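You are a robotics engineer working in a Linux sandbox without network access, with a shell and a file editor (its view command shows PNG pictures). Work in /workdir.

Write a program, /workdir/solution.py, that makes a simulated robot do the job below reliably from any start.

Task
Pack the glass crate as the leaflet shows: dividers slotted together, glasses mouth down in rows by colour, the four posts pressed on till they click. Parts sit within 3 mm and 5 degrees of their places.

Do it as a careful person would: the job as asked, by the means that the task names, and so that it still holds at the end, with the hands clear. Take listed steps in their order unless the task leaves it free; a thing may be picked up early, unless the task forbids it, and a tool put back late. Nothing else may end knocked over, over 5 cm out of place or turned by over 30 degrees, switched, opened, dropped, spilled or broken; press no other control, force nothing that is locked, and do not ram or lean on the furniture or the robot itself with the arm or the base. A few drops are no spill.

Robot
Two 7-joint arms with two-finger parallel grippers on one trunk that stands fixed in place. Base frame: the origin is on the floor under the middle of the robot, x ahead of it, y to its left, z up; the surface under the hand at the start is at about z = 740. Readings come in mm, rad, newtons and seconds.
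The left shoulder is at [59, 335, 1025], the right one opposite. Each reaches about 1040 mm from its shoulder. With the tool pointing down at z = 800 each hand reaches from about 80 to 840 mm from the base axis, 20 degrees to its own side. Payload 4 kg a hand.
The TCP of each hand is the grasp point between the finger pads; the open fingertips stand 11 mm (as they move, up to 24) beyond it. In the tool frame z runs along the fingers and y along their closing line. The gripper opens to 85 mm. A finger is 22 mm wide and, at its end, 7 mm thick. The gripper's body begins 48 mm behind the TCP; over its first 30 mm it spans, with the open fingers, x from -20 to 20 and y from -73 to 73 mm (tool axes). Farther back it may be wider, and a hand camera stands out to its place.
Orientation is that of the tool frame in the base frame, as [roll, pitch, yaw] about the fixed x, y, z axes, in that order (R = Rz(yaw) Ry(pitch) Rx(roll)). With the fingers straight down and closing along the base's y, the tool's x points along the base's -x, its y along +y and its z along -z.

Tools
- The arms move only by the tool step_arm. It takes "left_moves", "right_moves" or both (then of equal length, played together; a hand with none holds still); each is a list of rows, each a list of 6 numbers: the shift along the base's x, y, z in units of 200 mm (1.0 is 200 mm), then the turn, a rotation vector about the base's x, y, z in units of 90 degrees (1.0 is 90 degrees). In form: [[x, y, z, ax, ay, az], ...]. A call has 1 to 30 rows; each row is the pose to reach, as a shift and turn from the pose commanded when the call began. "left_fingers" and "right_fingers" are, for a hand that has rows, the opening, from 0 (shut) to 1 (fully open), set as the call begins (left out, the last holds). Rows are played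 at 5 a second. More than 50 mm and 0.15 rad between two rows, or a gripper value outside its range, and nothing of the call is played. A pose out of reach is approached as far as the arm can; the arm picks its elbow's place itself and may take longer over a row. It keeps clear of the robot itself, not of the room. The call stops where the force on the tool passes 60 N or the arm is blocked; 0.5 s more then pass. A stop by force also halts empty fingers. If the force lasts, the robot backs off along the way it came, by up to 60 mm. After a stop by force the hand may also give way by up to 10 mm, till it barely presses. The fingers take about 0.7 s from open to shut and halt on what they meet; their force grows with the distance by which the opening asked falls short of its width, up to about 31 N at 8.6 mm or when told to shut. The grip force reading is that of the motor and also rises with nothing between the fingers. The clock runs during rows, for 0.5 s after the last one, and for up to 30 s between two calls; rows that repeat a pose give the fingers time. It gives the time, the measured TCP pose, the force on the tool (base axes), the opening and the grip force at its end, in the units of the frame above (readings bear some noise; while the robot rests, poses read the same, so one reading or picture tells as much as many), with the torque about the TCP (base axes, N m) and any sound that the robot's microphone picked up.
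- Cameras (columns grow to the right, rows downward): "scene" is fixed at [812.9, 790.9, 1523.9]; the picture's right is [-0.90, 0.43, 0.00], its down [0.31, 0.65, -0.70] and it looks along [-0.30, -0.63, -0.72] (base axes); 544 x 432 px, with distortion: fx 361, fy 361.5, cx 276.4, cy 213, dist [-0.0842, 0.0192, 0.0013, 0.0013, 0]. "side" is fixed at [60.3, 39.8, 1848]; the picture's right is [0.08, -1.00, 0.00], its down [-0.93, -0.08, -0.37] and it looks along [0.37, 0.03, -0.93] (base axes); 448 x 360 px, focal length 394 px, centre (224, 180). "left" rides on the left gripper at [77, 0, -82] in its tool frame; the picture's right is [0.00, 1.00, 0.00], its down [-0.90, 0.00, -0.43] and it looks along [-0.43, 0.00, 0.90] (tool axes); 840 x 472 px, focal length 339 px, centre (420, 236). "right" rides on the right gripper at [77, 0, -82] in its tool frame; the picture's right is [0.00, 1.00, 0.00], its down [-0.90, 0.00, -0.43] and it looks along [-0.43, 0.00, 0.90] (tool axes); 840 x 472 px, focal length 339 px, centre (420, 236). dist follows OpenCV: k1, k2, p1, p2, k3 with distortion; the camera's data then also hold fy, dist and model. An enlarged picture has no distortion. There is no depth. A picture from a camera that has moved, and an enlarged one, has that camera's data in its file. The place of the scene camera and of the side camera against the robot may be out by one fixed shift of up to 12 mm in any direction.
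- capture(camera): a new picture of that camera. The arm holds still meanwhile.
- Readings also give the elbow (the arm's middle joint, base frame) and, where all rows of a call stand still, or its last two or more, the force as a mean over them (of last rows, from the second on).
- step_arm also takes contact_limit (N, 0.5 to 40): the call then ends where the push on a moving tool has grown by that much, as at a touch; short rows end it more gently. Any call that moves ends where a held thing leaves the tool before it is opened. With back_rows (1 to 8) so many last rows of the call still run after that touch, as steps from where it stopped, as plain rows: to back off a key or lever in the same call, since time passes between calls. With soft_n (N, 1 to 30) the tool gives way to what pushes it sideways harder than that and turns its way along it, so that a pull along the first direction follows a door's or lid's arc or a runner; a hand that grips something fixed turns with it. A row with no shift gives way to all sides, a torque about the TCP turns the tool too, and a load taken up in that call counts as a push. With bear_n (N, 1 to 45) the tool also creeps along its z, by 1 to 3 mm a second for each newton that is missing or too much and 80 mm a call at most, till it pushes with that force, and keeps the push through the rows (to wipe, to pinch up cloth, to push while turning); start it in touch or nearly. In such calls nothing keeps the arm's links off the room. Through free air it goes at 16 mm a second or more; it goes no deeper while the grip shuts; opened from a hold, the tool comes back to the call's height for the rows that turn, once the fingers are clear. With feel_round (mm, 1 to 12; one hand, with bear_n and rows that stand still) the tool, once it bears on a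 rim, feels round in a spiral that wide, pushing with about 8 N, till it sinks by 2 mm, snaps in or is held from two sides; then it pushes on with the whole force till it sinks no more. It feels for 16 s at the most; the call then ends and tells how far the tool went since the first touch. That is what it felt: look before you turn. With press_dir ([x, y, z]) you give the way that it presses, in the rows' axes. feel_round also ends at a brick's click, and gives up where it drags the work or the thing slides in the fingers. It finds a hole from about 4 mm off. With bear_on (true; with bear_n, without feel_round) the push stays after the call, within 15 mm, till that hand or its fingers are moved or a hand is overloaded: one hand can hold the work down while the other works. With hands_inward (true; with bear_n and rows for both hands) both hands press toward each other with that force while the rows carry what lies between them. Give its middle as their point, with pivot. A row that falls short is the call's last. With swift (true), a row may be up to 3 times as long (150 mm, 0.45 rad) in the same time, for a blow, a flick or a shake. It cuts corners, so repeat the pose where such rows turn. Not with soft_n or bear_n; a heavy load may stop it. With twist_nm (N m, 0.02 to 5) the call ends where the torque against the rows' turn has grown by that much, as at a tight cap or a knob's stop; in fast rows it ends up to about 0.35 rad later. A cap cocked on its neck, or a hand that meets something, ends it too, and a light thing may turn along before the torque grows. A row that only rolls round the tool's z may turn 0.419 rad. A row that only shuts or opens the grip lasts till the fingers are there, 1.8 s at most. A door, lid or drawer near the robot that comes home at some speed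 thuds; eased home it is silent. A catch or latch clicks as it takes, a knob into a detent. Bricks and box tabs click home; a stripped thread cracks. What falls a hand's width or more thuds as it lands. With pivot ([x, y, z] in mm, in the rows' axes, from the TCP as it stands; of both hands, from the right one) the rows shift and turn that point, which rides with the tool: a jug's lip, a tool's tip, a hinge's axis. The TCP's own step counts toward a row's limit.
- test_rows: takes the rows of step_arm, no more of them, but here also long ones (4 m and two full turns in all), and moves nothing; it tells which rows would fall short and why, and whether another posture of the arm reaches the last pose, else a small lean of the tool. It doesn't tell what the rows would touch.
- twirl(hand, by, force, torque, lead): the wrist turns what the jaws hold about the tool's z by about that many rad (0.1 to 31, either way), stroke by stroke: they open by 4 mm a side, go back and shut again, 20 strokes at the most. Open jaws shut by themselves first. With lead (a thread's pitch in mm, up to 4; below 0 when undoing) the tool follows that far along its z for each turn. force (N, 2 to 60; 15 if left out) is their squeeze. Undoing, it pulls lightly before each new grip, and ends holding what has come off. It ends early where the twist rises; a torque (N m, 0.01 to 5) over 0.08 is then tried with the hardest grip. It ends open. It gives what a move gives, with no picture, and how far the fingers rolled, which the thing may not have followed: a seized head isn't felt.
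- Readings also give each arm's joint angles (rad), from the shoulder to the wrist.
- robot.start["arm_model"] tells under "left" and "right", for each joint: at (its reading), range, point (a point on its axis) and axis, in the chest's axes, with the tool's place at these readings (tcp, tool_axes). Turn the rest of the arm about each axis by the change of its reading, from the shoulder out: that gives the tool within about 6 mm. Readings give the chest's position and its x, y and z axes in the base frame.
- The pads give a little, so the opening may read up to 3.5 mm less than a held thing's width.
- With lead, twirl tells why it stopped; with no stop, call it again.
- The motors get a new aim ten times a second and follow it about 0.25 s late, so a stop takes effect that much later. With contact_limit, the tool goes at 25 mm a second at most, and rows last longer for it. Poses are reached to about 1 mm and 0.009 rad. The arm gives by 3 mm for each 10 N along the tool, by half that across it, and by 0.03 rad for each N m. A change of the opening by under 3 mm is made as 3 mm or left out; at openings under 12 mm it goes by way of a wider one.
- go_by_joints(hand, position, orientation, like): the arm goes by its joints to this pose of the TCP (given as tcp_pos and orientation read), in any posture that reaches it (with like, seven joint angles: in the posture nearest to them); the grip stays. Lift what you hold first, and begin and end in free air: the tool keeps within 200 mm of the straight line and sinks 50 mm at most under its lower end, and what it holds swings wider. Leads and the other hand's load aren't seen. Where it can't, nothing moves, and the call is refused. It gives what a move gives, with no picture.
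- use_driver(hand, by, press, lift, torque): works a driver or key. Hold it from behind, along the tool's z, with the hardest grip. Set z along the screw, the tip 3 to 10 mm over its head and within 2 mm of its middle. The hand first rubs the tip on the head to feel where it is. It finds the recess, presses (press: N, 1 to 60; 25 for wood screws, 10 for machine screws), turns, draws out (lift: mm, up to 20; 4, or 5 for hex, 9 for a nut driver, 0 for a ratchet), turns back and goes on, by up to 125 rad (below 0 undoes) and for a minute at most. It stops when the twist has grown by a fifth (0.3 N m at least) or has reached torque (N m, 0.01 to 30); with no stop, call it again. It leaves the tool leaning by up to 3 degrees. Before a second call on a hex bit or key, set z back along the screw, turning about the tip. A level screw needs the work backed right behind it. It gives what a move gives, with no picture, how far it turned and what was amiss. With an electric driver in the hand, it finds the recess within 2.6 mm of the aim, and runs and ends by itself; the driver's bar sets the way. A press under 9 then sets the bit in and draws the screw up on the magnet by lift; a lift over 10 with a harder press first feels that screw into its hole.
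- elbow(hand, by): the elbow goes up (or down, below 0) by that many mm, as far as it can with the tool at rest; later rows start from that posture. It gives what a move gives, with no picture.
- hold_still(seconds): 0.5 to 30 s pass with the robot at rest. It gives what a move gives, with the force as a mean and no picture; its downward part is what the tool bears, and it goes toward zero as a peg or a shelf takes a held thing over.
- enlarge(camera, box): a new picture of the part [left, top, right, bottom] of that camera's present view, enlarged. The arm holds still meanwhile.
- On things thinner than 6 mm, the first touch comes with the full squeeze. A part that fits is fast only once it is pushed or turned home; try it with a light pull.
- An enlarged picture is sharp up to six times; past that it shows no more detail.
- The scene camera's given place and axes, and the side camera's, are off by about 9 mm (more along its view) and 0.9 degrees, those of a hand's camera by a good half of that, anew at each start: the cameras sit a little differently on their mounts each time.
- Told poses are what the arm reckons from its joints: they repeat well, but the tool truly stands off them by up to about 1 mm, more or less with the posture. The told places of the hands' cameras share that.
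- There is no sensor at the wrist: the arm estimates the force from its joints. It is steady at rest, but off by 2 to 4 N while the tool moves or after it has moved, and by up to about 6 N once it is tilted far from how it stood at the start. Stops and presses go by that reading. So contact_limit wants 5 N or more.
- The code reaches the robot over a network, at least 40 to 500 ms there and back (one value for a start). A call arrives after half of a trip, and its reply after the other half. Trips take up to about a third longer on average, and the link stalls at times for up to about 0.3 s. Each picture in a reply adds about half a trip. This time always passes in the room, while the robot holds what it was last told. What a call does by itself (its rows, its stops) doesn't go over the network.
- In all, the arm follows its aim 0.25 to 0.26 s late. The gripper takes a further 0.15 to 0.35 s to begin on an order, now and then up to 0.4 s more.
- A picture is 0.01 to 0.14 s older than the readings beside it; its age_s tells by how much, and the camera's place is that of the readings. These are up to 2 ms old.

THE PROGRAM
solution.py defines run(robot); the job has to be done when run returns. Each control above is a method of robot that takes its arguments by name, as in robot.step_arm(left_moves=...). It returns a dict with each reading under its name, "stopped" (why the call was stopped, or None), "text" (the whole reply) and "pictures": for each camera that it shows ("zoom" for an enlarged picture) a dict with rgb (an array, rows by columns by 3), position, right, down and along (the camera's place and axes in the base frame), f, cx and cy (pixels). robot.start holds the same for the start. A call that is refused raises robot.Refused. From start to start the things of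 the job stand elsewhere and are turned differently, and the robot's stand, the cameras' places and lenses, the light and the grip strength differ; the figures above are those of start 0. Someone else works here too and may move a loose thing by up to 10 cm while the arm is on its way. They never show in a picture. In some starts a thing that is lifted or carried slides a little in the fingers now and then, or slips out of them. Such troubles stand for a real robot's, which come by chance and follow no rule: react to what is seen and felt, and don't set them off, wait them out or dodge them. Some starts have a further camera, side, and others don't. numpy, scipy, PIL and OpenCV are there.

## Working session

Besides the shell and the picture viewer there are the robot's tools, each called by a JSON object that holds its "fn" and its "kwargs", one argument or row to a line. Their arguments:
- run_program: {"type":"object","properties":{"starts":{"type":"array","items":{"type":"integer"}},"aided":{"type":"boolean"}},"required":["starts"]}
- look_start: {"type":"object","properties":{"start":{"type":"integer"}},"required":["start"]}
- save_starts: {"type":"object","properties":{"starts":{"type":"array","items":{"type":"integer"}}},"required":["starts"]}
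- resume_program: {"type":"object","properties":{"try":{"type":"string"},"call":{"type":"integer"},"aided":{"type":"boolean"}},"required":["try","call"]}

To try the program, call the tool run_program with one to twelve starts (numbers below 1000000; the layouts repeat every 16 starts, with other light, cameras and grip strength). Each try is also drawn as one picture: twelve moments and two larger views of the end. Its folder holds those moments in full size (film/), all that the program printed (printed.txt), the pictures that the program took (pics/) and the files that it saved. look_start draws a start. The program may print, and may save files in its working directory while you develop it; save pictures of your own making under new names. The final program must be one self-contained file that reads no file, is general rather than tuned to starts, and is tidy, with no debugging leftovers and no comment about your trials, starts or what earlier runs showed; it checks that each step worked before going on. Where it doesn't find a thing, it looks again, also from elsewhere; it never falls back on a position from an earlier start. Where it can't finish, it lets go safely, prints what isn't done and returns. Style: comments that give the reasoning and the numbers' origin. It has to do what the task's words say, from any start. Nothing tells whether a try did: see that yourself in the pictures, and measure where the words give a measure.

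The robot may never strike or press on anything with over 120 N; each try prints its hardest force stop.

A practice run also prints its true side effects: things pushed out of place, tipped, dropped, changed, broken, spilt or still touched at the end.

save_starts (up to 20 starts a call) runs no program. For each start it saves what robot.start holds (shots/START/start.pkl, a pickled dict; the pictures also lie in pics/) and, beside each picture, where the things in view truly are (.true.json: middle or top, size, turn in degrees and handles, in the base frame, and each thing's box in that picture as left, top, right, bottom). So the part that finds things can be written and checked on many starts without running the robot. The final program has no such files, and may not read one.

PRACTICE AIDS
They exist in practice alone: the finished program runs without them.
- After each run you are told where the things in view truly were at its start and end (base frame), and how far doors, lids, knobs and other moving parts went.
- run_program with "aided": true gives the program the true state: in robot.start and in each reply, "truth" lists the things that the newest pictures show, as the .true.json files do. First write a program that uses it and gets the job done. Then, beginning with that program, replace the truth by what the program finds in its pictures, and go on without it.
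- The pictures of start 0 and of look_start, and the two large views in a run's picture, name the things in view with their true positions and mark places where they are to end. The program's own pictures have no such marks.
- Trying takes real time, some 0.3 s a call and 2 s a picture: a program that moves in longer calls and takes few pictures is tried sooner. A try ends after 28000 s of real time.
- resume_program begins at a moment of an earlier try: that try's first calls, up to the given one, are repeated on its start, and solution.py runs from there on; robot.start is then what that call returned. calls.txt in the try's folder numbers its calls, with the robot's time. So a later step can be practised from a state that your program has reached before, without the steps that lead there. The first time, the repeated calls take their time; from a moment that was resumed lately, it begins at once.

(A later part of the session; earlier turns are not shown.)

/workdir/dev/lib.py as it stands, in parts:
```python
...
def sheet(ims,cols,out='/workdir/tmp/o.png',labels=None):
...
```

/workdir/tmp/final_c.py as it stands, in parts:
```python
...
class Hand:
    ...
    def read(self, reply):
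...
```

```bash
cd /workdir && cat dev/p9_job.py
```

```text
# ---------------------------------------------------------------------------
# The job
# ---------------------------------------------------------------------------
# Over its place a part is first held high enough to clear all that is in the crate, then just
# over what it has to enter.
LOOK_HEIGHT = {"divider": 74.0, "glass": 72.0, "post": 32.0}
ENTRY_HEIGHT = {"divider": 45.0, "glass": 45.0, "post": 16.0}
# How much lower than reckoned the floor is felt for; a divider's height in the hand shows poorly.
OVERTRAVEL = {"divider": 20.0, "glass": 3.0}
OPEN_TO_LEAVE = {"divider": 12.0, "glass": 7.0, "post": 8.0}        # more than the part's width
LEAST_SHARE = {"divider": 0.5, "glass": 0.33, "post": 0.5}          # of its edges, for a part to count as seen
DETOUR = {PACK: 0.0, SHIFT: 2.4, PASS: 3.0}
# A post that was taken lying has to be packed with the tool leaning by 46 degrees. Where that
# would cost more than this, it is stood up and taken again from above.
STANDING_UP = 1.5
MEETING_HEIGHT = 960.0      # a level hand's camera hangs 103 mm lower, and clears the packed crate
TRIES = 6


class NoRoom(Setback):
    """There is nowhere to put down what a hand holds."""


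class Mistaken(Setback):
    """A part isn't as it seemed from afar. That has been noted, so there is no need to search."""


class Job(Scene):
    def __init__(self, robot):
        super().__init__(robot)
        self.failed = []        # poses (TCP, axes) that didn't work
        self.unheard = []       # the places of posts that are on their pegs, but haven't clicked

    @property
    def clicks(self):
        return self.left.clicks + self.right.clicks

    # ----- choosing how -----
    def pose_cost(self, hand, tcp, axes, openings, obstacles):
        """0 for a pose that is easy and has room all round; from about 3 on it is likely to fail."""
        strain = max(hand.strain(tcp, axes), hand.strain(np.r_[tcp[:2], TRAVEL_HEIGHT], axes))
        if strain > 2:
            return 99.0
        over_floor = hand_skin(tcp, axes, max(openings))[2:, ..., 2].min() - TRAY       # all but the fingers
        room = min(over_floor, *(hand_clearance(tcp, axes, opening, obstacles) for opening in openings))
        failures = sum(1 + 2 * (np.trace(axes.T @ other_axes) > 2.8)                    # within 25 degrees
                       for other, other_axes in self.failed if np.linalg.norm(tcp - other) < 30)
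        return 6 * strain ** 2 + max(0.0, 8 - room) ** 2 / 25 + 6 * max(0.0, 0.5 - room) + failures

    def grasp_cost(self, hand, grasp, obstacles):
        return (self.pose_cost(hand, grasp.tcp, grasp.axes, (grasp.width, grasp.width + grasp.play), obstacles)
                + grasp.lean / 60 + 2 / grasp.play + DETOUR[grasp.use] + grasp.width / 60 * (grasp.use == SHIFT))

    def packing_options(self, hand, grasp, held, place):
        """Pairs of cost and yaw for putting a part that is held like this into its place."""
        target = self.in_place(place)
        obstacles = self.obstacles(target.origin, but=grasp.part)
        deepest = target.origin - 3 * UP * (place.kind == "post")          # the pads give under the press
        yaws = bearing(target.axes[:, 0]) + np.arange(0, 360, 180 if place.kind == "divider" else 15)
        openings = [grasp.width + OPEN_TO_LEAVE[place.kind]]
        return [(self.pose_cost(hand, *pose_for(held, deepest, yaw), openings, obstacles), yaw) for yaw in yaws]

    def grasp_options(self, hand, parts, place=None, use=None):
        """Pairs of cost and (hand, grasp) for taking one of these parts, and for packing it there."""
        options, packing = [], {}
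        for part in parts:
            obstacles = self.obstacles(part.middle, but=part)
            # What lies in the crate is in the way of all else; a doubtful find may be false.
            urgency = 8.0 * self.over_crate(part) - 4 * max(0.0, SURE_SHARE - part.share)
            grasps = grasps_of(part, use)
            holds = [tuple(np.round(grasp.held.origin)) if place and grasp.use == PACK else None for grasp in grasps]
            for hold, grasp in zip(holds, grasps):
                if hold and hold not in packing:
                    packing[hold] = min(self.packing_options(hand, grasp, grasp.held, place))[0]
                    if grasp.lying_post:
                        packing[hold] = min(packing[hold], STANDING_UP)
            later = min((packing[hold] for hold in holds if hold), default=0.0)         # for one that is taken twice
            options += [(self.grasp_cost(hand, grasp, obstacles) + packing.get(hold, later) - urgency, (hand, grasp))
                        for hold, grasp in zip(holds, grasps)]
        return options

    def choose(self, place):
        """The hand and the grasp by which a part gets to this place most easily."""
        parts = [part for part in self.loose if part.name == place.name]
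        hand = self.hand_for(place.kind)
        options = self.grasp_options(hand, parts, place)
        if any(self.hand_near(part.middle) is not hand for part in parts):
            options += [(cost + 1, choice) for cost, choice in self.grasp_options(self.other(hand), parts, place)]
        if not options:
            raise Setback(f"no {place.name} was found that can be taken")
        hand, grasp = cheapest(options)
        print('chose', grasp.part.name, grasp.part.middle.round(), hand.side, grasp.use, 'yaw %.0f lean %.0f w %.0f+%.0f cost %.2f' % (stand_of(grasp.axes)[0], grasp.lean, grasp.width, grasp.play, min(o[0] for o in options)), np.round(grasp.point), 't', hand.reply['time_s'])  #D
        return hand, grasp

    # ----- taking and putting down -----
    def take(self, hand, grasp):
        """Looks at the part again from just above, since it may have been moved, and takes it."""
        part, closing = grasp.part, grasp.axes[:, 1]
        up = unit(UP - closing[2] * closing)            # along the pads
        # Where a search has found it again after a failure, a poorer picture has to do.
        again = any(np.linalg.norm(tcp - grasp.tcp) < 70 for tcp, _ in self.failed)
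        self.make_way(hand)
        self.failed.append((grasp.tcp, grasp.axes))     # until it has worked
        self.trouble = part.middle
        hand.travel(grasp.tcp + 50 * up, grasp.axes, grasp.width + grasp.play)
        for _ in range(3):
            # A picture that was aimed well off may show a divider's far end only, which
            # leaves its length and its height mixed up.
            expected = grasp.part.moved(np.r_[grasp.part.origin[:2], part.origin[2]])
            view = hand.look()
            seen = seen_closely(view, expected)
            print('   refind', seen.origin - part.origin, round(seen.share, 2))  #D
            if seen.share < LEAST_SHARE[part.kind] * (0.7 if again else 1.0):
                raise Setback(f"the {part.name} isn't where it was")
            if seen.kind == "post" and bore_shade([view], seen.end_for_end()) < 0.55:
                part.origin, part.axes = seen.end_for_end().origin, seen.end_for_end().axes
                self.failed.pop()
                raise Mistaken("the post lies the other way round")
            grasp = grasp.on(seen)
            hand.pose_at(grasp.tcp + 50 * up, grasp.axes)
            if np.linalg.norm(seen.middle - expected.middle) < 7:
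                break
        met = hand.feel(grasp.tcp + 10 * up * grasp.to_floor - hand.tcp, step=5.0)
        if grasp.to_floor and not met and hand.feel(grasp.tcp - hand.tcp, 6.0, 1.5):
            # The tips are aimed 3 mm under the part; they reach farther as they close.
            met = (hand.tcp - grasp.tcp) @ up > 5.5
            print('   floor', hand.tcp - grasp.tcp, hand.force)  #D
            hand.shift(1.2 * up, 2.0)
        if met:
            raise Setback(f"the fingers met something on their way to the {part.name}")
        hand.close_on(grasp)
        self.failed.pop()
        self.trouble = None
        self.loose.remove(part)
        self.stands += [seen.origin] if seen.kind == "glass" and seen.lean < 1 else []
        hand.shift(20 * up, 10.0)
        hand.rise()

    def rests_for(self, grasp):
        """Poses in which a part that is held by this grasp could be put down: behind the crate, in a
        holder or before the crate, where a glass stood, or on the tray that the dividers have left."""
        part, yaw = grasp.part, wrapped(self.crate[2], 90)
        if grasp.use == PACK or grasp.use == SHIFT and part.kind == "divider":
            part = part.moved(part.origin, np.eye(3))
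        spots = [(np.r_[self.crate[:2], TABLE] + far * heading(yaw), yaw + 90) for far in (160, -145)]
        if part.kind == "divider":
            spots += [(holder.origin, bearing(holder.axes[:, 0])) for holder in self.holders if part.lean < 1]
        else:
            on_tray = [self.tray.origin + x * self.tray.axes[:, 0] for x in (-60, -20, 20, 60) if part.kind == "post"]
            spots = spots[:1] + [(spot, 0) for spot in self.stands + on_tray]
        part = part.within(np.r_[part.middle[:2], part.skin()[:, 2].min()], turn_z(bearing(part.axes[:, 0])))
        return [part.out_of(spot, turn_z(yaw + turn)) for spot, yaw in spots
                for turn in range(0, 360, 180 if part.kind == "divider" else 30)]

    def set_aside(self, hand):
        """Puts the held part down on a free spot, so that it is easy to take from there, and returns it."""
        options = []
        for rest in self.rests_for(hand.grasp):
            grasp, obstacles = hand.grasp.on(rest), self.obstacles(rest.middle)
            room = np.linalg.norm(obstacles - rest.middle, axis=1).min(initial=45.0)
            cost = self.pose_cost(hand, grasp.tcp, grasp.axes, [grasp.width + 10], obstacles) + (45 - room) / 4
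            if cost < 12 and grasp.lean < 60 and not self.over_crate(rest):
                retaking = min([9.0] + [self.grasp_cost(hand, g, obstacles) for g in grasps_of(rest, PACK)[:3]])
                options.append((cost + retaking, grasp))
        if not options:
            raise NoRoom(f"the {hand.side} hand reaches no free spot for the {hand.held.name}")
        grasp = cheapest(options)
        self.make_way(hand)
        hand.travel(grasp.tcp + 50 * UP, grasp.axes)
        hand.pose_at(grasp.tcp + 50 * UP, grasp.axes)
        hand.feel(-38 * UP, step=5.0)
        # A part that hangs askew touches early, and turns in the fingers as they go on.
        for _ in range(4):
            height = hand.tcp[2]
            hand.feel((grasp.tcp[2] - 2 - height) * UP, 6.0, 1.5)
            if hand.tcp[2] > height - 3 or hand.tcp[2] < grasp.tcp[2] + 2:
                break
        print('   laid', grasp.part.middle, hand.tcp - grasp.tcp, hand.force)  #D
        part = hand.let_go(10)
        part.share, self.trouble = 1.0, part.middle
        self.loose.append(part)
        return part

    def look_in_hand(self, hand):
        """A picture that tells how the part lies in the fingers, and in which it is then veiled.
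        A part slides the way that is down, now or when it was lifted."""
        view = hand.look()
        downs = [-hand.axes[2], -hand.grasp.axes[2]]
        held = seen_in_hand(view, hand.held, downs[:1 + (angle_between(*downs) > 20)])
        print('   held', held.middle - hand.held.middle, 'tilt %.1f' % (upright_tilt(held) - upright_tilt(hand.held)), round(held.share, 2), 'w', hand.opening)  #D
        if held.share > (0.4 if np.linalg.norm(held.middle - hand.held.middle) < 4 else 0.6):
            hand.held = held
        if held.kind == "glass" and hand.grasp.use == PACK:
            colour = glass_colour([view], hand.carried)
            if colour not in (None, held.colour):
                hand.held.colour = hand.grasp.part.colour = colour
                raise Setback(f"the glass in the hand is {colour}")
        view.veil(hand.carried.skin())
        return view

    # ----- from hand to hand, for a part that doesn't stand as it is to be packed -----
    def meeting(self, giver, taker):
        """The giver's pose (TCP, axes) and the taker's grasp that suit both arms best. Each arm
        stays on its own side, and they meet beside the crate where they can."""
        held, across = giver.held, unit(SHOULDER[taker.side] - SHOULDER[giver.side])
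        skin = hand_skin(np.zeros(3), np.eye(3), giver.grasp.width + giver.grasp.play, 4).reshape(-1, 3)
        widest = max(grasp.play for grasp in grasps_of(held, PACK, 180))
        takes = [((30 - hand_clearance(g.tcp, g.axes, g.width + g.play, skin, 30.0)) ** 2 / 150, g)
                 for g in grasps_of(held, PACK, 180) if g.play == widest]
        gives = []
        for aside in (-220, 0, 220):
            spot = np.array([430.0, self.crate[1] + aside, MEETING_HEIGHT])
            obstacles = self.obstacles(spot)
            obstacles = obstacles[obstacles[:, 2] > MEETING_HEIGHT - 130]
            for lean, swing, yaw in itertools.product((10, 30, 45, 60, 75, 88), (0, -30, 30, -60, 60), range(0, 360, 30)):
                axes = turned_by(lean * heading(bearing(across) + swing - 90)) @ tool_axes(yaw)
                tcp = spot - axes @ held.middle
                cost = max(self.pose_cost(giver, place, axes, [giver.grasp.width], obstacles)
                           for place in (tcp, tcp - 80 * across - 60 * axes[:, 2]))
                gives.append((cost + 0.8 * (aside == 0) + lean / 200 + axes[0, 2] ** 2, tcp, axes, obstacles))
        gives.sort(key=lambda give: give[0])
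        best = (12.0, None)
        for (cost, tcp, axes, obstacles), (crowding, grasp) in itertools.product(gives, takes):
            along = axes @ grasp.axes[:, 2]
            if cost + crowding < best[0] and along[2] < 0.04 and along @ across < 0.1:
                grasp = grasp.on(held.out_of(tcp, axes))
                taking = max(self.pose_cost(taker, grasp.tcp - back * along, grasp.axes, [grasp.width], obstacles)
                             for back in (0, 130))
                total = cost + crowding + taking + grasp.lean / 200 + along[0] ** 2
                best = min(best, (total, (tcp, axes, grasp)), key=lambda option: option[0])
        if best[1] is None:
            raise Setback(f"the hands can't pass the {held.name} as it is held")
        print('   meeting %.2f' % best[0], best[1][0], best[1][1][:, 2], best[1][2].tcp, best[1][2].axes[:, 2])  #D
        return best[1]

    def hand_over(self, giver):
        """Passes the held part to the other hand, which it returns."""
        taker = self.other(giver)
        self.look_in_hand(giver)
        tcp, axes, grasp = self.meeting(giver, taker)
        along, own_side = grasp.axes[:, 2], 80 * unit(SHOULDER[giver.side] * [0, 1, 0])
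        self.make_way(giver)
        self.failed += [(tcp, axes), (grasp.tcp, grasp.axes)]
        giver.rise(MEETING_HEIGHT - 20)
        giver.park()
        taker.rise(grasp.tcp[2] - 130 * along[2])
        taker.go(grasp.tcp - 130 * along, grasp.axes, grasp.width + grasp.play)
        try:
            giver.go(tcp + own_side, axes)
            giver.pose_at(tcp, axes)
            self.look_in_hand(giver)
            grasp = grasp.on(giver.carried)
            taker.go(grasp.tcp - 50 * along, grasp.axes, rest=2)
            seen = seen_in_air(taker.look(), giver.carried, giver.axes)
            print('   in air', (seen.middle - giver.carried.middle) @ grasp.axes, angle_between(seen.axes[:, 2], giver.carried.axes[:, 2]), round(seen.share, 2))  #D
            grasp = grasp.on(seen) if seen.share > 0.4 else grasp
            taker.pose_at(grasp.tcp - 50 * grasp.axes[:, 2], grasp.axes)
            if taker.feel(grasp.tcp - taker.tcp, step=4.0):
                raise Setback(f"the {taker.side} hand met something on its way to the {grasp.part.name}")
            taker.close_on(grasp)
            giver.let_go(giver.grasp.play, -60 * giver.axes[:, 2])
            del self.failed[-2:]
        finally:
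            taker.shift(-120 * taker.axes[:, 2], 20.0)
            giver.shift(own_side, 20.0)
        giver.park()
        return taker

    # ----- packing -----
    def fetch(self, place):
        """Takes a part for this place and returns the hand. Where a fallen one lies hemmed in, what
        leaves the fingers no room is moved away first."""
        for _ in range(3):
            hand, grasp = self.choose(place)
            rooms = [(hand_clearance(grasp.tcp, grasp.axes, grasp.width + grasp.play, part.skin()), part)
                     for part in self.loose if part.name != place.name]
            room, nearest = min(rooms, key=lambda pair: pair[0], default=(15.0, None))
            options = self.grasp_options(hand, [nearest]) if room < 0.5 else []
            if all(cost > 12 for cost, _ in options):
                break
            print('   clearing', nearest.name, nearest.middle, room)  #D
            self.take(*cheapest(options))
            self.set_aside(hand)
        self.take(hand, grasp)
        return hand

    def take_anew(self, hand, place):
        options = self.grasp_options(hand, [self.set_aside(hand)], place, PACK)
        if not options:
            raise Setback(f"the {place.name} didn't come to rest so that it can be packed")
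        self.take(*cheapest(options))

    def regrasp(self, hand, place):
        """Returns the hand that holds this one's part, once it is held the way it can be packed."""
        if hand.grasp.use == PASS:
            return self.hand_over(hand)
        if hand.grasp.use == SHIFT:
            self.take_anew(hand, place)
        if hand.grasp.lying_post and min(self.packing_options(hand, hand.grasp, hand.held, place))[0] > STANDING_UP:
            self.take_anew(hand, place)
        return hand

    def aim(self, hand, place, yaw):
        """Carries the held part over its place. From a picture of both it works out the hand's
        pose with the part in its place."""
        kind = place.kind
        tcp, axes = pose_for(hand.held, self.in_place(place).origin, yaw)
        # A divider is drawn back so that the far wall shows, a post so that its peg does.
        aside = {"divider": -35.0, "glass": 0.0, "post": 14.0 if upright_tilt(hand.held) > -25 else -22.0}[kind]
        hand.travel(tcp + LOOK_HEIGHT[kind] * UP + aside * heading(yaw), axes)
        view = self.look_in_hand(hand)
        if kind == "post":
            peg, share = fit_peg(view, self.crate, place.origin)
            print('   peg', peg - self.in_place(place).origin, round(share, 2))  #D
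            if share < self.crate_share:
                self.crate_lost(hand)
            target = place.moved(peg)
        else:
            target = self.in_place(place, self.crate_in(hand, view))
        if kind == "divider":
            yaw += wrapped(bearing(target.axes[:, 0]) - bearing(axes @ hand.held.axes[:, 0]), 180)
        return pose_for(hand.held, np.r_[target.origin[:2], self.in_place(place).origin[2]], yaw)

    def press_on(self, hand, seat, pushes):
        """Presses a post down with these forces in turn, till it clicks; `seat` is the TCP's height
        then. Off by a millimetre, a post stops on the peg's top, 10 mm over its seat, or on the
        taper below that. Force would wedge it there, so it is first moved round under a light push."""
        clicks = hand.clicks
        hand.feel((seat - hand.tcp[2] - 8) * UP, step=1.5)
        print('   touched', hand.tcp[2] - seat, hand.force)  #D
        for push in pushes:
            if hand.clicks == clicks and hand.tcp[2] - seat > 2.5:
                hand.feel_round(4 if hand.tcp[2] - seat > 8.5 else 2, 20)
                print('   felt round', hand.tcp[2] - seat, hand.force)  #D
            if hand.clicks == clicks:
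                hand.press(push)
                print('   pressed', hand.tcp[2] - seat, hand.force)  #D

    def press_from_above(self, place):
        """Presses a post that is on its peg with the shut fingertips, harder than a grip can:
        push fits go home with 30 N at most. Far out the tool has to lean, and presses with the
        tips' lower edge. Returns the hand."""
        top, options = self.in_place(place).at(POST_HEIGHT * UP), []
        for hand, (tilt, edge) in itertools.product(self.hands, ((0, 0), (-15, -9), (-30, -9))):
            axes = tool_axes(hand.middle_yaw(top), tilt)
            seat = top - axes @ (edge, 0, fingertip(0))
            options.append((self.pose_cost(hand, seat, axes, [0], np.zeros((0, 3))) - tilt / 20, (hand, seat, axes)))
        hand, seat, axes = cheapest(options)
        self.make_way(hand)
        hand.travel(seat + 20 * UP, axes, 0.0)
        hand.pose_at(seat + 20 * UP, axes)
        self.press_on(hand, seat[2], (25, 35))
        print('   pressed top', hand.side, np.linalg.norm(hand.lean).round(), hand.tcp - seat, hand.force)  #D
        if hand.tcp[2] < seat[2] - 12:          # the bare peg is 31 mm lower
            raise Setback("the post isn't on its peg")
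        hand.shift(30 * UP, 10.0)
        return hand

    def lower_in(self, hand, place, yaw):
        """One attempt to bring the held part into its place, where it is then let go. Caught on a
        wall or a divider it stops 18 mm or more too high; a little less is a slide in the fingers."""
        kind, clicks = place.kind, hand.clicks
        tcp, axes = self.aim(hand, place, yaw)
        hand.pose_at(tcp + LOOK_HEIGHT[kind] * UP, axes)
        if hand.feel((ENTRY_HEIGHT[kind] - LOOK_HEIGHT[kind]) * UP, step=5.0):
            return False
        hand.pose_at(tcp + ENTRY_HEIGHT[kind] * UP, axes)
        print('   aimed', hand.tcp - tcp)  #D
        if kind == "post":
            self.press_on(hand, tcp[2], (20, 27))       # about 15 N do; from 28 N on it slides in the fingers
        else:
            hand.feel((tcp[2] - hand.tcp[2] - OVERTRAVEL[kind]) * UP)
        print('   lowered', hand.tcp - tcp, hand.force)  #D
        # A post that has come down its peg sticks there; pulling it off would lift the crate.
        if hand.clicks == clicks and hand.tcp[2] - tcp[2] > (4 if kind == "post" else 12):
            return False
        self.trouble = hand.tcp         # until the part has been seen in its place
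        hand.let_go(OPEN_TO_LEAVE[kind])
        return True

    def insert(self, hand, place):
        for _ in range(3):
            self.make_way(hand)
            options = self.packing_options(hand, hand.grasp, hand.held, place)
            yaw = cheapest(options)
            print('   place yaw %.0f cost %.2f' % (yaw, min(options)[0]))  #D
            try:
                if self.lower_in(hand, place, yaw):
                    return
                print(f"The {place.name} didn't go in.")
                if place.kind == "divider":         # caught at one end it has turned in the fingers
                    break
            except OutOfReach as setback:
                print(f"Setback: {setback}.")
                self.failed.append(pose_for(hand.held or hand.grasp.held, self.in_place(place).origin, yaw))
                if not hand.held:
                    raise
            hand.shift(45 * UP, 10.0)
        raise Setback(f"the {place.name} wouldn't go in")

    def check(self, hand, place):
        """Looks whether the part sits in its place. A divider's height shows only from the side."""
        hand.rise()
        if place.kind == "divider":
            middle = in_crate(self.crate, -2.5 * place.origin * [1, 1, 0])
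            hand.go(np.r_[middle[:2], TRAVEL_HEIGHT + 20], tool_axes(hand.yaw), rest=2)
        view = hand.look()
        target = self.in_place(place, None if place.kind == "post" else self.crate_in(hand, view))
        seen = seen_in_place([view], target)
        print('   check', (seen.middle - target.middle) @ target.axes, '%.1f deg' % angle_between(seen.axes[:, 2], UP), round(seen.share, 2))  #D
        if seen.share < 0.35 or not sits_in(seen, target):
            raise Setback(f"the {place.name} isn't seen in its place")

    def pack(self, place):
        for hand in self.hands:
            if hand.held and hand.held.name != place.name:
                self.set_aside(hand)
        hand = next((hand for hand in self.hands if hand.held), None)
        if not hand and (place.kind not in self.searched or all(part.name != place.name for part in self.loose)):
            self.search(place)
        if place in self.packed:
            return
        target, clicks = self.in_place(place), self.clicks
        on_peg = [part for part in self.loose if part.kind == "post" == place.kind and apart(part.middle, target.middle) < 6]
        if on_peg and not hand:
            self.loose.remove(on_peg[0])
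        else:
            hand = self.regrasp(hand or self.fetch(place), place)
            self.insert(hand, place)
        if place.kind != "post":
            self.check(hand, place)
        elif self.clicks == clicks:
            hand = self.press_from_above(place)
            if self.clicks == clicks:
                self.check(hand, place)
                self.unheard.append(place)
        self.trouble = None
        self.packed.append(place)

    def inspect(self, tolerance):
        """Looks the packed glasses over from two sides, as they have play in their cells and later
        work may have shifted them. One that is off by more than `tolerance` is to be packed anew."""
        hand, sights = self.right, {place: [] for place in self.packed if place.kind == "glass"}
        self.make_way(hand)
        for side in (-60, 60):
            view = hand.look_at(self.crate, 250, hand.middle_yaw(in_crate(self.crate, UP)) + side, 70)
            crate = self.crate_in(hand, view)
            for place, seen in sights.items():
                seen.append(seen_in_place([view], self.in_place(place, crate)))
                seen[-1].origin -= self.in_place(place, crate).origin
        for place, seen in sights.items():
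            off = np.average([s.origin for s in seen], axis=0, weights=[s.share ** 2 + 1e-3 for s in seen])
            print('inspect', place.name, off @ turn_z(self.crate[2]), [(s.origin[:2].round(1).tolist(), round(s.share, 2)) for s in seen])  #D
            if np.hypot(*off[:2]) > tolerance:
                self.packed.remove(place)
                self.loose.append(self.in_place(place).moved(self.in_place(place).origin + off))
                self.loose[-1].share = 1.0

    def recover(self):
        """After a setback both hands go up, and what they hold is put down to be taken anew."""
        for hand in self.hands:
            hand.back_off()
        for hand in self.hands:
            if hand.held:
                with contextlib.suppress(NoRoom):       # it is then tried again as it is held
                    self.set_aside(hand)

    def persist(self, step, *arguments):
        for tries in range(TRIES):
            try:
                if tries:
                    self.recover()
                return step(*arguments)
            except Setback as setback:
                print(f"Setback: {setback}.")
                if not isinstance(setback, Mistaken):
                    self.searched.clear()
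                if isinstance(setback, Dropped):
                    self.trouble = setback.place
        raise Setback(f"a step failed {TRIES} times over")

    def do(self):
        """Packs up to the last glass and then up to the last post, each time till all sits well.
        Of the 3 mm allowed, the pictures' own error takes some."""
        self.persist(self.prepare)
        for kinds, tolerances in ((("divider", "glass"), (2.2, 2.6, None)), (("glass", "post"), (2.6, 2.8, None))):
            for tolerance in tolerances:
                waiting = [place for place in self.places if place.kind in kinds and place not in self.packed]
                for place in waiting:
                    if place not in self.packed:
                        self.persist(self.pack, place)
                if waiting and tolerance:
                    self.persist(self.inspect, tolerance)
        # A post that was wedged on its peg has had time to settle.
        for place in 2 * self.unheard:
            clicks = self.clicks
            if place in self.unheard:
                self.persist(self.press_from_above, place)
            if self.clicks > clicks:
                self.unheard.remove(place)

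    def leave(self):
        """Takes the hands clear. What one still holds is set aside, or else lowered till it rests."""
        for hand in self.hands:
            with contextlib.suppress(Setback):
                hand.back_off()
                if hand.held:
                    self.set_aside(hand)
            with contextlib.suppress(Setback):
                if hand.held:
                    hand.feel((TABLE - hand.tcp[2]) * UP, 6.0)
                    hand.let_go(10)
                hand.park()


def run(robot):
    job = Job(robot)
    try:
        job.do()
    except Setback as setback:
        print(f"Giving up: {setback}.")
    job.leave()
    undone = ([f"{place.name} not packed" for place in job.places if place not in job.packed]
              + [f"{place.name} not heard to click" for place in job.unheard])
    print("Not done: " + ", ".join(undone) + "." if undone else "The crate is packed.")
```

```bash
cd /workdir && cat dev/p8_scene.py
```

```text
# ---------------------------------------------------------------------------
# What is known of the table, and looking for what isn't
# ---------------------------------------------------------------------------
def leaflet():
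    """Each part at its place in the crate's frame, in the leaflet's order: the white dividers
    (slots up) square to the labelled wall, the black ones across them, green glasses in the
    row farthest from the label, then orange, then blue, and a post on each corner."""
    guides, cells = (-GUIDE_AT, GUIDE_AT), (-CELL_PITCH, 0.0, CELL_PITCH)
    return ([Part("divider", "white", (x, 0, FLOOR), turn_z(90)) for x in guides]
            + [Part("divider", "black", (0, y, FLOOR), np.eye(3)) for y in guides]
            + [Part("glass", colour, (x, y, FLOOR), np.eye(3))
               for colour, y in zip(("green", "orange", "blue"), cells[::-1]) for x in cells]
            + [Part("post", "red", corner, np.eye(3)) for corner in box_corners(*[(-BOSS_AT, BOSS_AT)] * 2, [BOSS_TOP])])


# Each hand's half of the table as (middle, half width), and the camera's (place, yaw, tilt)
# for pictures that show all of it from at least two sides.
AREA = {"left": ((450.0, 350.0), 330.0), "right": ((570.0, -230.0), 380.0)}
SURVEYS = {
    "left": [((500, 130, 1080), 110, -5), ((400, 340, 1080), 135, -10), ((580, 340, 1080), 180, 5),
             ((500, 560, 1080), 250, -5)],
    "right": [((520, -20, 1100), 255, -5), ((440, -300, 1100), 225, -10), ((560, -280, 1100), 180, 0),
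              ((740, -250, 1120), 180, -20), ((640, -420, 1100), 105, -10), ((520, -420, 1100), 105, -5)]}
WALL_FROM_CRATE = 660.0     # the room's wall stands at the table's right end, this far off or more
SURE_SHARE = 0.55           # a glass that stands on its base passes for an upturned one with up to this
CRATE_SHARE = 0.62          # true fits have 0.7 and more, one that is off by the rim's groove under 0.6


def same_part(a, b):
    """Whether two finds would fill the same space."""
    if a.kind != b.kind:
        return False
    if a.kind == "divider":
        gap = np.abs((b.middle - a.middle) @ a.axes)
        return bool(np.all(gap < (DIVIDER_LENGTH / 2, 14, 20)) and abs(a.axes[:, 0] @ b.axes[:, 0]) > 0.97)
    return np.linalg.norm(a.middle - b.middle) < {"glass": 40, "post": 17}[a.kind]


def still_there(views, parts):
    """Those of these parts that the pictures show where they were."""
    fits = [part.fitted(near, (2, 2, 1, 1, 1, 2)) for part in parts
            for near in [showing(views, part.middle)] if len(near) > 1]
    return [fit for fit in fits if fit.share > 0.6]


class Scene:
    """The hands, the crate, and each part as it was last seen."""

    def __init__(self, robot):
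        self.hands = self.left, self.right = Hand(robot, "left"), Hand(robot, "right")
        self.crate = self.tray = None
        self.crate_share = CRATE_SHARE
        self.places = leaflet()
        self.packed = []        # of the places
        self.loose = []         # parts still to pack
        self.stands = []        # where glasses stood before they were taken
        self.holders = []       # dividers as they stood in their holders
        self.searched = set()   # the kinds whose loose parts are known, as nothing has gone wrong since
        self.trouble = None     # where something has just gone wrong
        self.mishaps = []       # pairs of a kind and such a place, the latest first
        self.veer = 0           # how the next pictures are turned, to differ from the last

    def other(self, hand):
        return self.left if hand is self.right else self.right

    def hand_for(self, kind):
        return self.right if kind == "glass" else self.left

    def hand_near(self, place):
        return self.left if place[1] > self.crate[1] else self.right

    def make_way(self, hand):
        """Gets the other arm out of this one's way, and this one into a good posture."""
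        self.other(hand).park()
        if hand.wound_up:
            print('unwinding', hand.side, hand.joints)  #D
            hand.unwind()

    def in_place(self, place, crate=None):
        crate = self.crate if crate is None else crate
        return place.out_of(in_crate(crate, (0, 0, 0)), turn_z(crate[2]))

    def over_crate(self, part):
        """Whether any of it lies in the crate or over its walls."""
        points = (part.skin() - in_crate(self.crate, (0, 0, 0))) @ turn_z(self.crate[2])
        return np.abs(points[:, :2]).max(axis=1).min() < WALL_OUTER - 3

    def floor_at(self, place):
        """The glasses' tray is known by those that stood on it, some 100 mm apart."""
        on_tray = any(stand[2] > TRAY - 3 and apart(stand, place) < 55 for stand in self.stands)
        return TRAY if on_tray else self.tray.floor_at(place)

    def known_parts(self):
        return [self.in_place(place) for place in self.packed] + self.loose

    def obstacles(self, near, but=None):
        """Points of everything known that a hand at this place could touch."""
        walls = [placed(line((-106, y, z), (106, y, z), 36), turn_z(a), 0.0)[:, 0] for a in (0, 90, 180, 270)
                 for y, z in ((WALL_INNER, WALL_TOP), (WALL_OUTER, WALL_TOP), (WALL_OUTER, 20))]
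        pegs = box_corners((-BOSS_AT, BOSS_AT), (-BOSS_AT, BOSS_AT), [PEG_TOP])
        # Two clips, 12 mm high, keep a divider upright.
        clips = [d.at(box_corners((-76, -66, 66, 76), (-5, 5), (4, 12))) for d in self.holders]
        points = np.concatenate([in_crate(self.crate, np.concatenate(walls + [pegs])), self.tray.skin()] + clips
                                + [part.skin() for part in self.known_parts() if part is not but])
        return points[np.linalg.norm(points - near, axis=1) < 420]

    # ----- the crate -----
    def prepare(self):
        """Sets both hand cameras right, and finds the crate and its label."""
        views = []
        for hand in self.hands:
            view = hand.look()
            hand.unwind()
            hand.mount, share = mount_by_fingers([view, hand.look()])
            print(hand.side, 'mount', hand.mount, round(share, 2), hand.joints)  #D
            view.remount(hand.mount)
            views.append(view.veil_fingers())
        self.crate = self.find_crate(self.right, (500.0, 20.0), 260.0, views)
        self.right.wall = self.crate[1] - WALL_FROM_CRATE
        redness = {}
        for hand, sides in ((self.right, ((90, 200), (180, 70), (225, 70))), (self.left, ((270, 200), (0, 200), (135, 70)))):
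            self.make_way(hand)
            views = [hand.look_at(self.crate, 230, self.crate[2] + side, back) for side, back in sides]
            hand.mount, self.crate, share = mount_by_crate(views, hand.mount, self.crate)
            print(hand.side, 'mount', hand.mount, self.crate, round(share, 2))  #D
            if share < 0.6:
                raise Setback("the crate's edges don't fit its pictures")
            for view in views:
                view.remount(hand.mount)
                self.read_label(view, redness)
        # A label measures 35 and more, a bare wall 1.
        for turn in sorted((0, 90, 180, 270), key=lambda turn: turn in redness):
            if max(redness.values(), default=0) < 12:
                hand = self.left if turn == 180 else self.right
                self.make_way(hand)
                self.read_label(hand.look_at(self.crate, 190, self.crate[2] + turn + 90, 190), redness)
        print('labels', redness)  #D
        if max(redness.values(), default=0) < 12:
            raise Setback("the crate's label wasn't found")
        self.crate[2] += max(redness, key=redness.get)

    def read_label(self, view, redness):
        for turn in (0, 90, 180, 270):
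            seen = label_redness(view, self.crate + [0, 0, turn, 0])
            if seen is not None:
                redness[turn] = max(seen, redness.get(turn, 0))

    def views_round(self, hand, place, height=270.0):
        """Pictures of a place from three sides, each taken when it is asked for."""
        self.make_way(hand)
        obstacles = self.tray.skin() if self.tray else np.zeros((0, 3))
        for side in self.veer + np.array([0, -70, 70]):
            yield hand.look_at(place, height, hand.middle_yaw(np.r_[place[:2], TABLE]) + side, 110, obstacles)

    def find_crate(self, hand, centre, span, views=()):
        """Searches these pictures, and then new ones. Packed posts hide a tenth of its edges."""
        least = CRATE_SHARE + 0.03 - 0.025 * sum(place.kind == "post" for place in self.packed)
        for view in itertools.chain(views, self.views_round(hand, centre, 330.0)):
            crate, share = fit_crate(view, search_crate(view, centre, span, TABLE))
            print('find_crate', crate, round(share, 2))  #D
            if share > least:
                return crate
        raise Setback("the crate wasn't found")

    def crate_in(self, hand, view):
        """The crate as this picture shows it, with the picture's own errors."""
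        for place in self.packed:
            if place.kind == "post":
                view.veil(self.in_place(place).skin(), 1)
        crate, share = fit_crate(view, self.crate)
        print('   crate', crate - self.crate, round(share, 2))  #D
        if share < self.crate_share:
            self.crate_lost(hand)
        self.crate = np.r_[crate[:3], self.crate[3]]
        return crate

    def crate_lost(self, hand):
        """Finds the crate anew and ends the step. Taking it to have turned by less than 45
        degrees keeps its label's side. If it hasn't moved, its edges show poorly in this light."""
        crate = self.find_crate(hand, self.crate[:2], 140.0)
        self.crate_share -= 0.06 * (apart(crate, self.crate) < 3)
        self.crate = np.r_[crate[:2], self.crate[2] + wrapped(crate[2] - self.crate[2], 90), self.crate[3]]
        raise Setback("the crate wasn't seen where it had been")

    # ----- the parts -----
    def survey(self, hand, kind):
        """Pictures of this hand's half of the table. They also tell where the parts are that a
        search for another kind has to keep clear of."""
        self.make_way(hand)
        views = [hand.look_from(np.array(eye, float), tool_axes(yaw + self.veer / 3, tilt))
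                 for eye, yaw, tilt in SURVEYS[hand.side]]
        for view in views:
            view.veil(in_crate(self.crate, box_corners((-116, 116), (-116, 116), (0, 50))))
            for place in self.packed:
                view.veil(self.in_place(place).skin())
        if hand is self.left:
            self.tray = Tray(views, *AREA["left"])
        resident = "post" if hand is self.left else "glass"
        if resident != kind and resident not in self.searched:
            self.loose = [part for part in self.loose if part.kind != resident]
            self.loose += self.resting(resident, views, *AREA[hand.side])
        return views

    def outlook_on(self, spot):
        return list(self.views_round(self.hand_near(spot), spot)), spot[:2], 170.0

    def outlooks(self, kind):
        """Ever more sets of pictures to search, each with the middle and half width of what it shows."""
        hand = self.hand_for(kind)
        yield self.survey(hand, kind), *AREA[hand.side]
        yield list(self.views_round(hand, self.crate)), self.crate[:2], 220.0
        yield self.survey(self.other(hand), kind), *AREA[self.other(hand).side]
        self.veer = wrapped(self.veer + 27, 70)
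        for spot in [spot for lost, spot in self.mishaps if lost == kind][:3]:
            yield self.outlook_on(spot)

    def resting(self, kind, views, centre, span):
        """Parts that rest as they are laid out, best first."""
        if kind == "glass":
            found = find_glasses(views, centre, span)
        elif kind == "post":
            # A post is lower than the crate, so where the crate's top shows, no post on the table does.
            top = in_crate(self.crate, box_corners(*[(-WALL_OUTER, WALL_OUTER)] * 2, [WALL_TOP]))
            hiding = [top] + [self.in_place(place).skin() for place in self.packed]
            found = find_posts([view.veiled(hiding) for view in views], centre, span, self.floor_at)
        else:
            yaws = bearing(self.tray.axes[:, 1]) + np.arange(-4.0, 4.1)
            found = find_dividers(views, self.tray.origin, 190, yaws, self.tray.floor_at)
            self.holders = max(self.holders, found, key=len)
        return sorted(found, key=lambda part: -part.share)

    def fallen(self, kind, colours, views, centre, span):
        """Parts of these colours, however they lie, best first."""
        if kind == "divider":
            return [part for part in find_fallen_dividers(views, centre, span, self.crate) if part.colour in colours]
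        found = []
        for colour in colours:
            # Neighbours of one colour would run together into one lump.
            known = [part.skin() for part in self.known_parts() if part.colour == colour]
            found += find_fallen_round([view.veiled(known) for view in views], centre, span, kind, colour)
        return sorted(found, key=lambda part: -part.share)

    def missing(self, kind):
        """The colours of which fewer parts are known than the leaflet shows."""
        known = self.known_parts() + [hand.held for hand in self.hands if hand.held]
        return sorted({place.colour for place in self.places if place.kind == kind and
                       sum(p.name == place.name for p in known) < sum(p.name == place.name for p in self.places)})

    def is_new(self, part):
        return (part.colour in self.missing(part.kind) and not any(same_part(known, part) for known in self.known_parts())
                and not in_crate_wall(self.crate, part) and not self.tray.at_leaflet(part.middle))

    def note(self, parts):
        """Takes in those of these finds that are new. One that fell into a place of its own is packed."""
        for part in filter(self.is_new, parts):
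            print('   found', part.name, part.middle.round(), 'lean %.0f' % part.lean, 'x' if part.kind == 'divider' else 'z', part.axes[:, 0 if part.kind == 'divider' else 2], round(part.share, 2))  #D
            filled = [place for place in self.places if part.kind != "post" and sits_in(part, self.in_place(place))]
            self.packed += filled
            self.loose += [] if filled else [part]

    def look_into(self, spot, sought):
        """Takes in what close pictures show round a spot where a part like this one may be."""
        outlook = self.outlook_on(spot)
        self.note([part for part in self.resting(sought.kind, *outlook) if part.share > SURE_SHARE])
        if sought.colour in self.missing(sought.kind):
            self.note(self.fallen(sought.kind, [sought.colour], *outlook))

    def verify(self, finds, doubted):
        """Looks into those of these finds that are new, and adds them to the list `doubted`."""
        for part in filter(self.is_new, finds):
            if not any(part.name == other.name and apart(part.middle, other.middle) < 40 for other in doubted):
                print('   doubting', part.name, part.middle.round(), 'lean %.0f' % part.lean, round(part.share, 2))  #D
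                doubted.append(part)
                with contextlib.suppress(OutOfReach):
                    self.look_into(part.middle, part)

    def search(self, place):
        """Finds the loose parts of this place's kind, first where the last trouble was, and looks
        farther afield as long as one is missing. From afar a fold of cloth can pass for a fallen
        glass, so finds that close pictures don't bear out only make up what is left at the end."""
        kind, spot, doubted = place.kind, self.trouble, []
        former = [part for part in self.loose if part.kind == kind]
        self.loose, self.trouble = [part for part in self.loose if part.kind != kind], None
        if spot is not None:
            self.mishaps.insert(0, (kind, spot))
            self.look_into(spot, place)
        for outlook in self.outlooks(kind):
            found = self.resting(kind, *outlook)
            self.note([part for part in found if part.share > SURE_SHARE])
            print('outlook', kind, np.round(outlook[1]), len(found), 'missing', self.missing(kind))  #D
            self.verify(found, doubted)
            if self.missing(kind):
                self.verify(self.fallen(kind, self.missing(kind), *outlook), doubted)
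                self.note(still_there(outlook[0], former))
            if not self.missing(kind):
                break
        self.note(sorted(doubted, key=lambda part: -part.share))
        self.searched.add(kind)
```

```bash
cd /workdir && cat > tmp/a.py <<'E'
exec(open('/workdir/dev/lib.py').read())
P='/workdir/runs/026_start222/pics/'
ims=[np.array(Image.open(P+n+'.png').convert('RGB'))[:, 60:780] for n in ('143_left','154_left','129_left','158_right')]
sheet(ims,2,labels=['143','154','129','158'])
E
python3 tmp/a.py; sed -n 118,150p runs/026_start222/calls.txt | cut -c1-200
```

```text
118 227.8 s step_arm
119 229.1 s step_arm
120 234.5 s step_arm
121 236.0 s step_arm
122 237.6 s step_arm
123 239.2 s step_arm
124 241.3 s step_arm
125 241.5 s capture
126 245.1 s step_arm
127 248.2 s step_arm
128 248.4 s capture
129 252.1 s step_arm
130 252.2 s capture
131 257.5 s step_arm
132 258.4 s step_arm
133 258.6 s capture
134 266.8 s step_arm
135 268.3 s step_arm
136 271.8 s step_arm
137 272.0 s capture
138 274.5 s step_arm
139 274.8 s capture
140 277.8 s step_arm
141 278.0 s capture
142 281.6 s step_arm
143 281.8 s capture
144 293.2 s step_arm
145 293.4 s capture
146 297.1 s step_arm
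147 297.2 s capture
148 302.6 s step_arm
149 303.4 s step_arm
150 303.7 s capture
```

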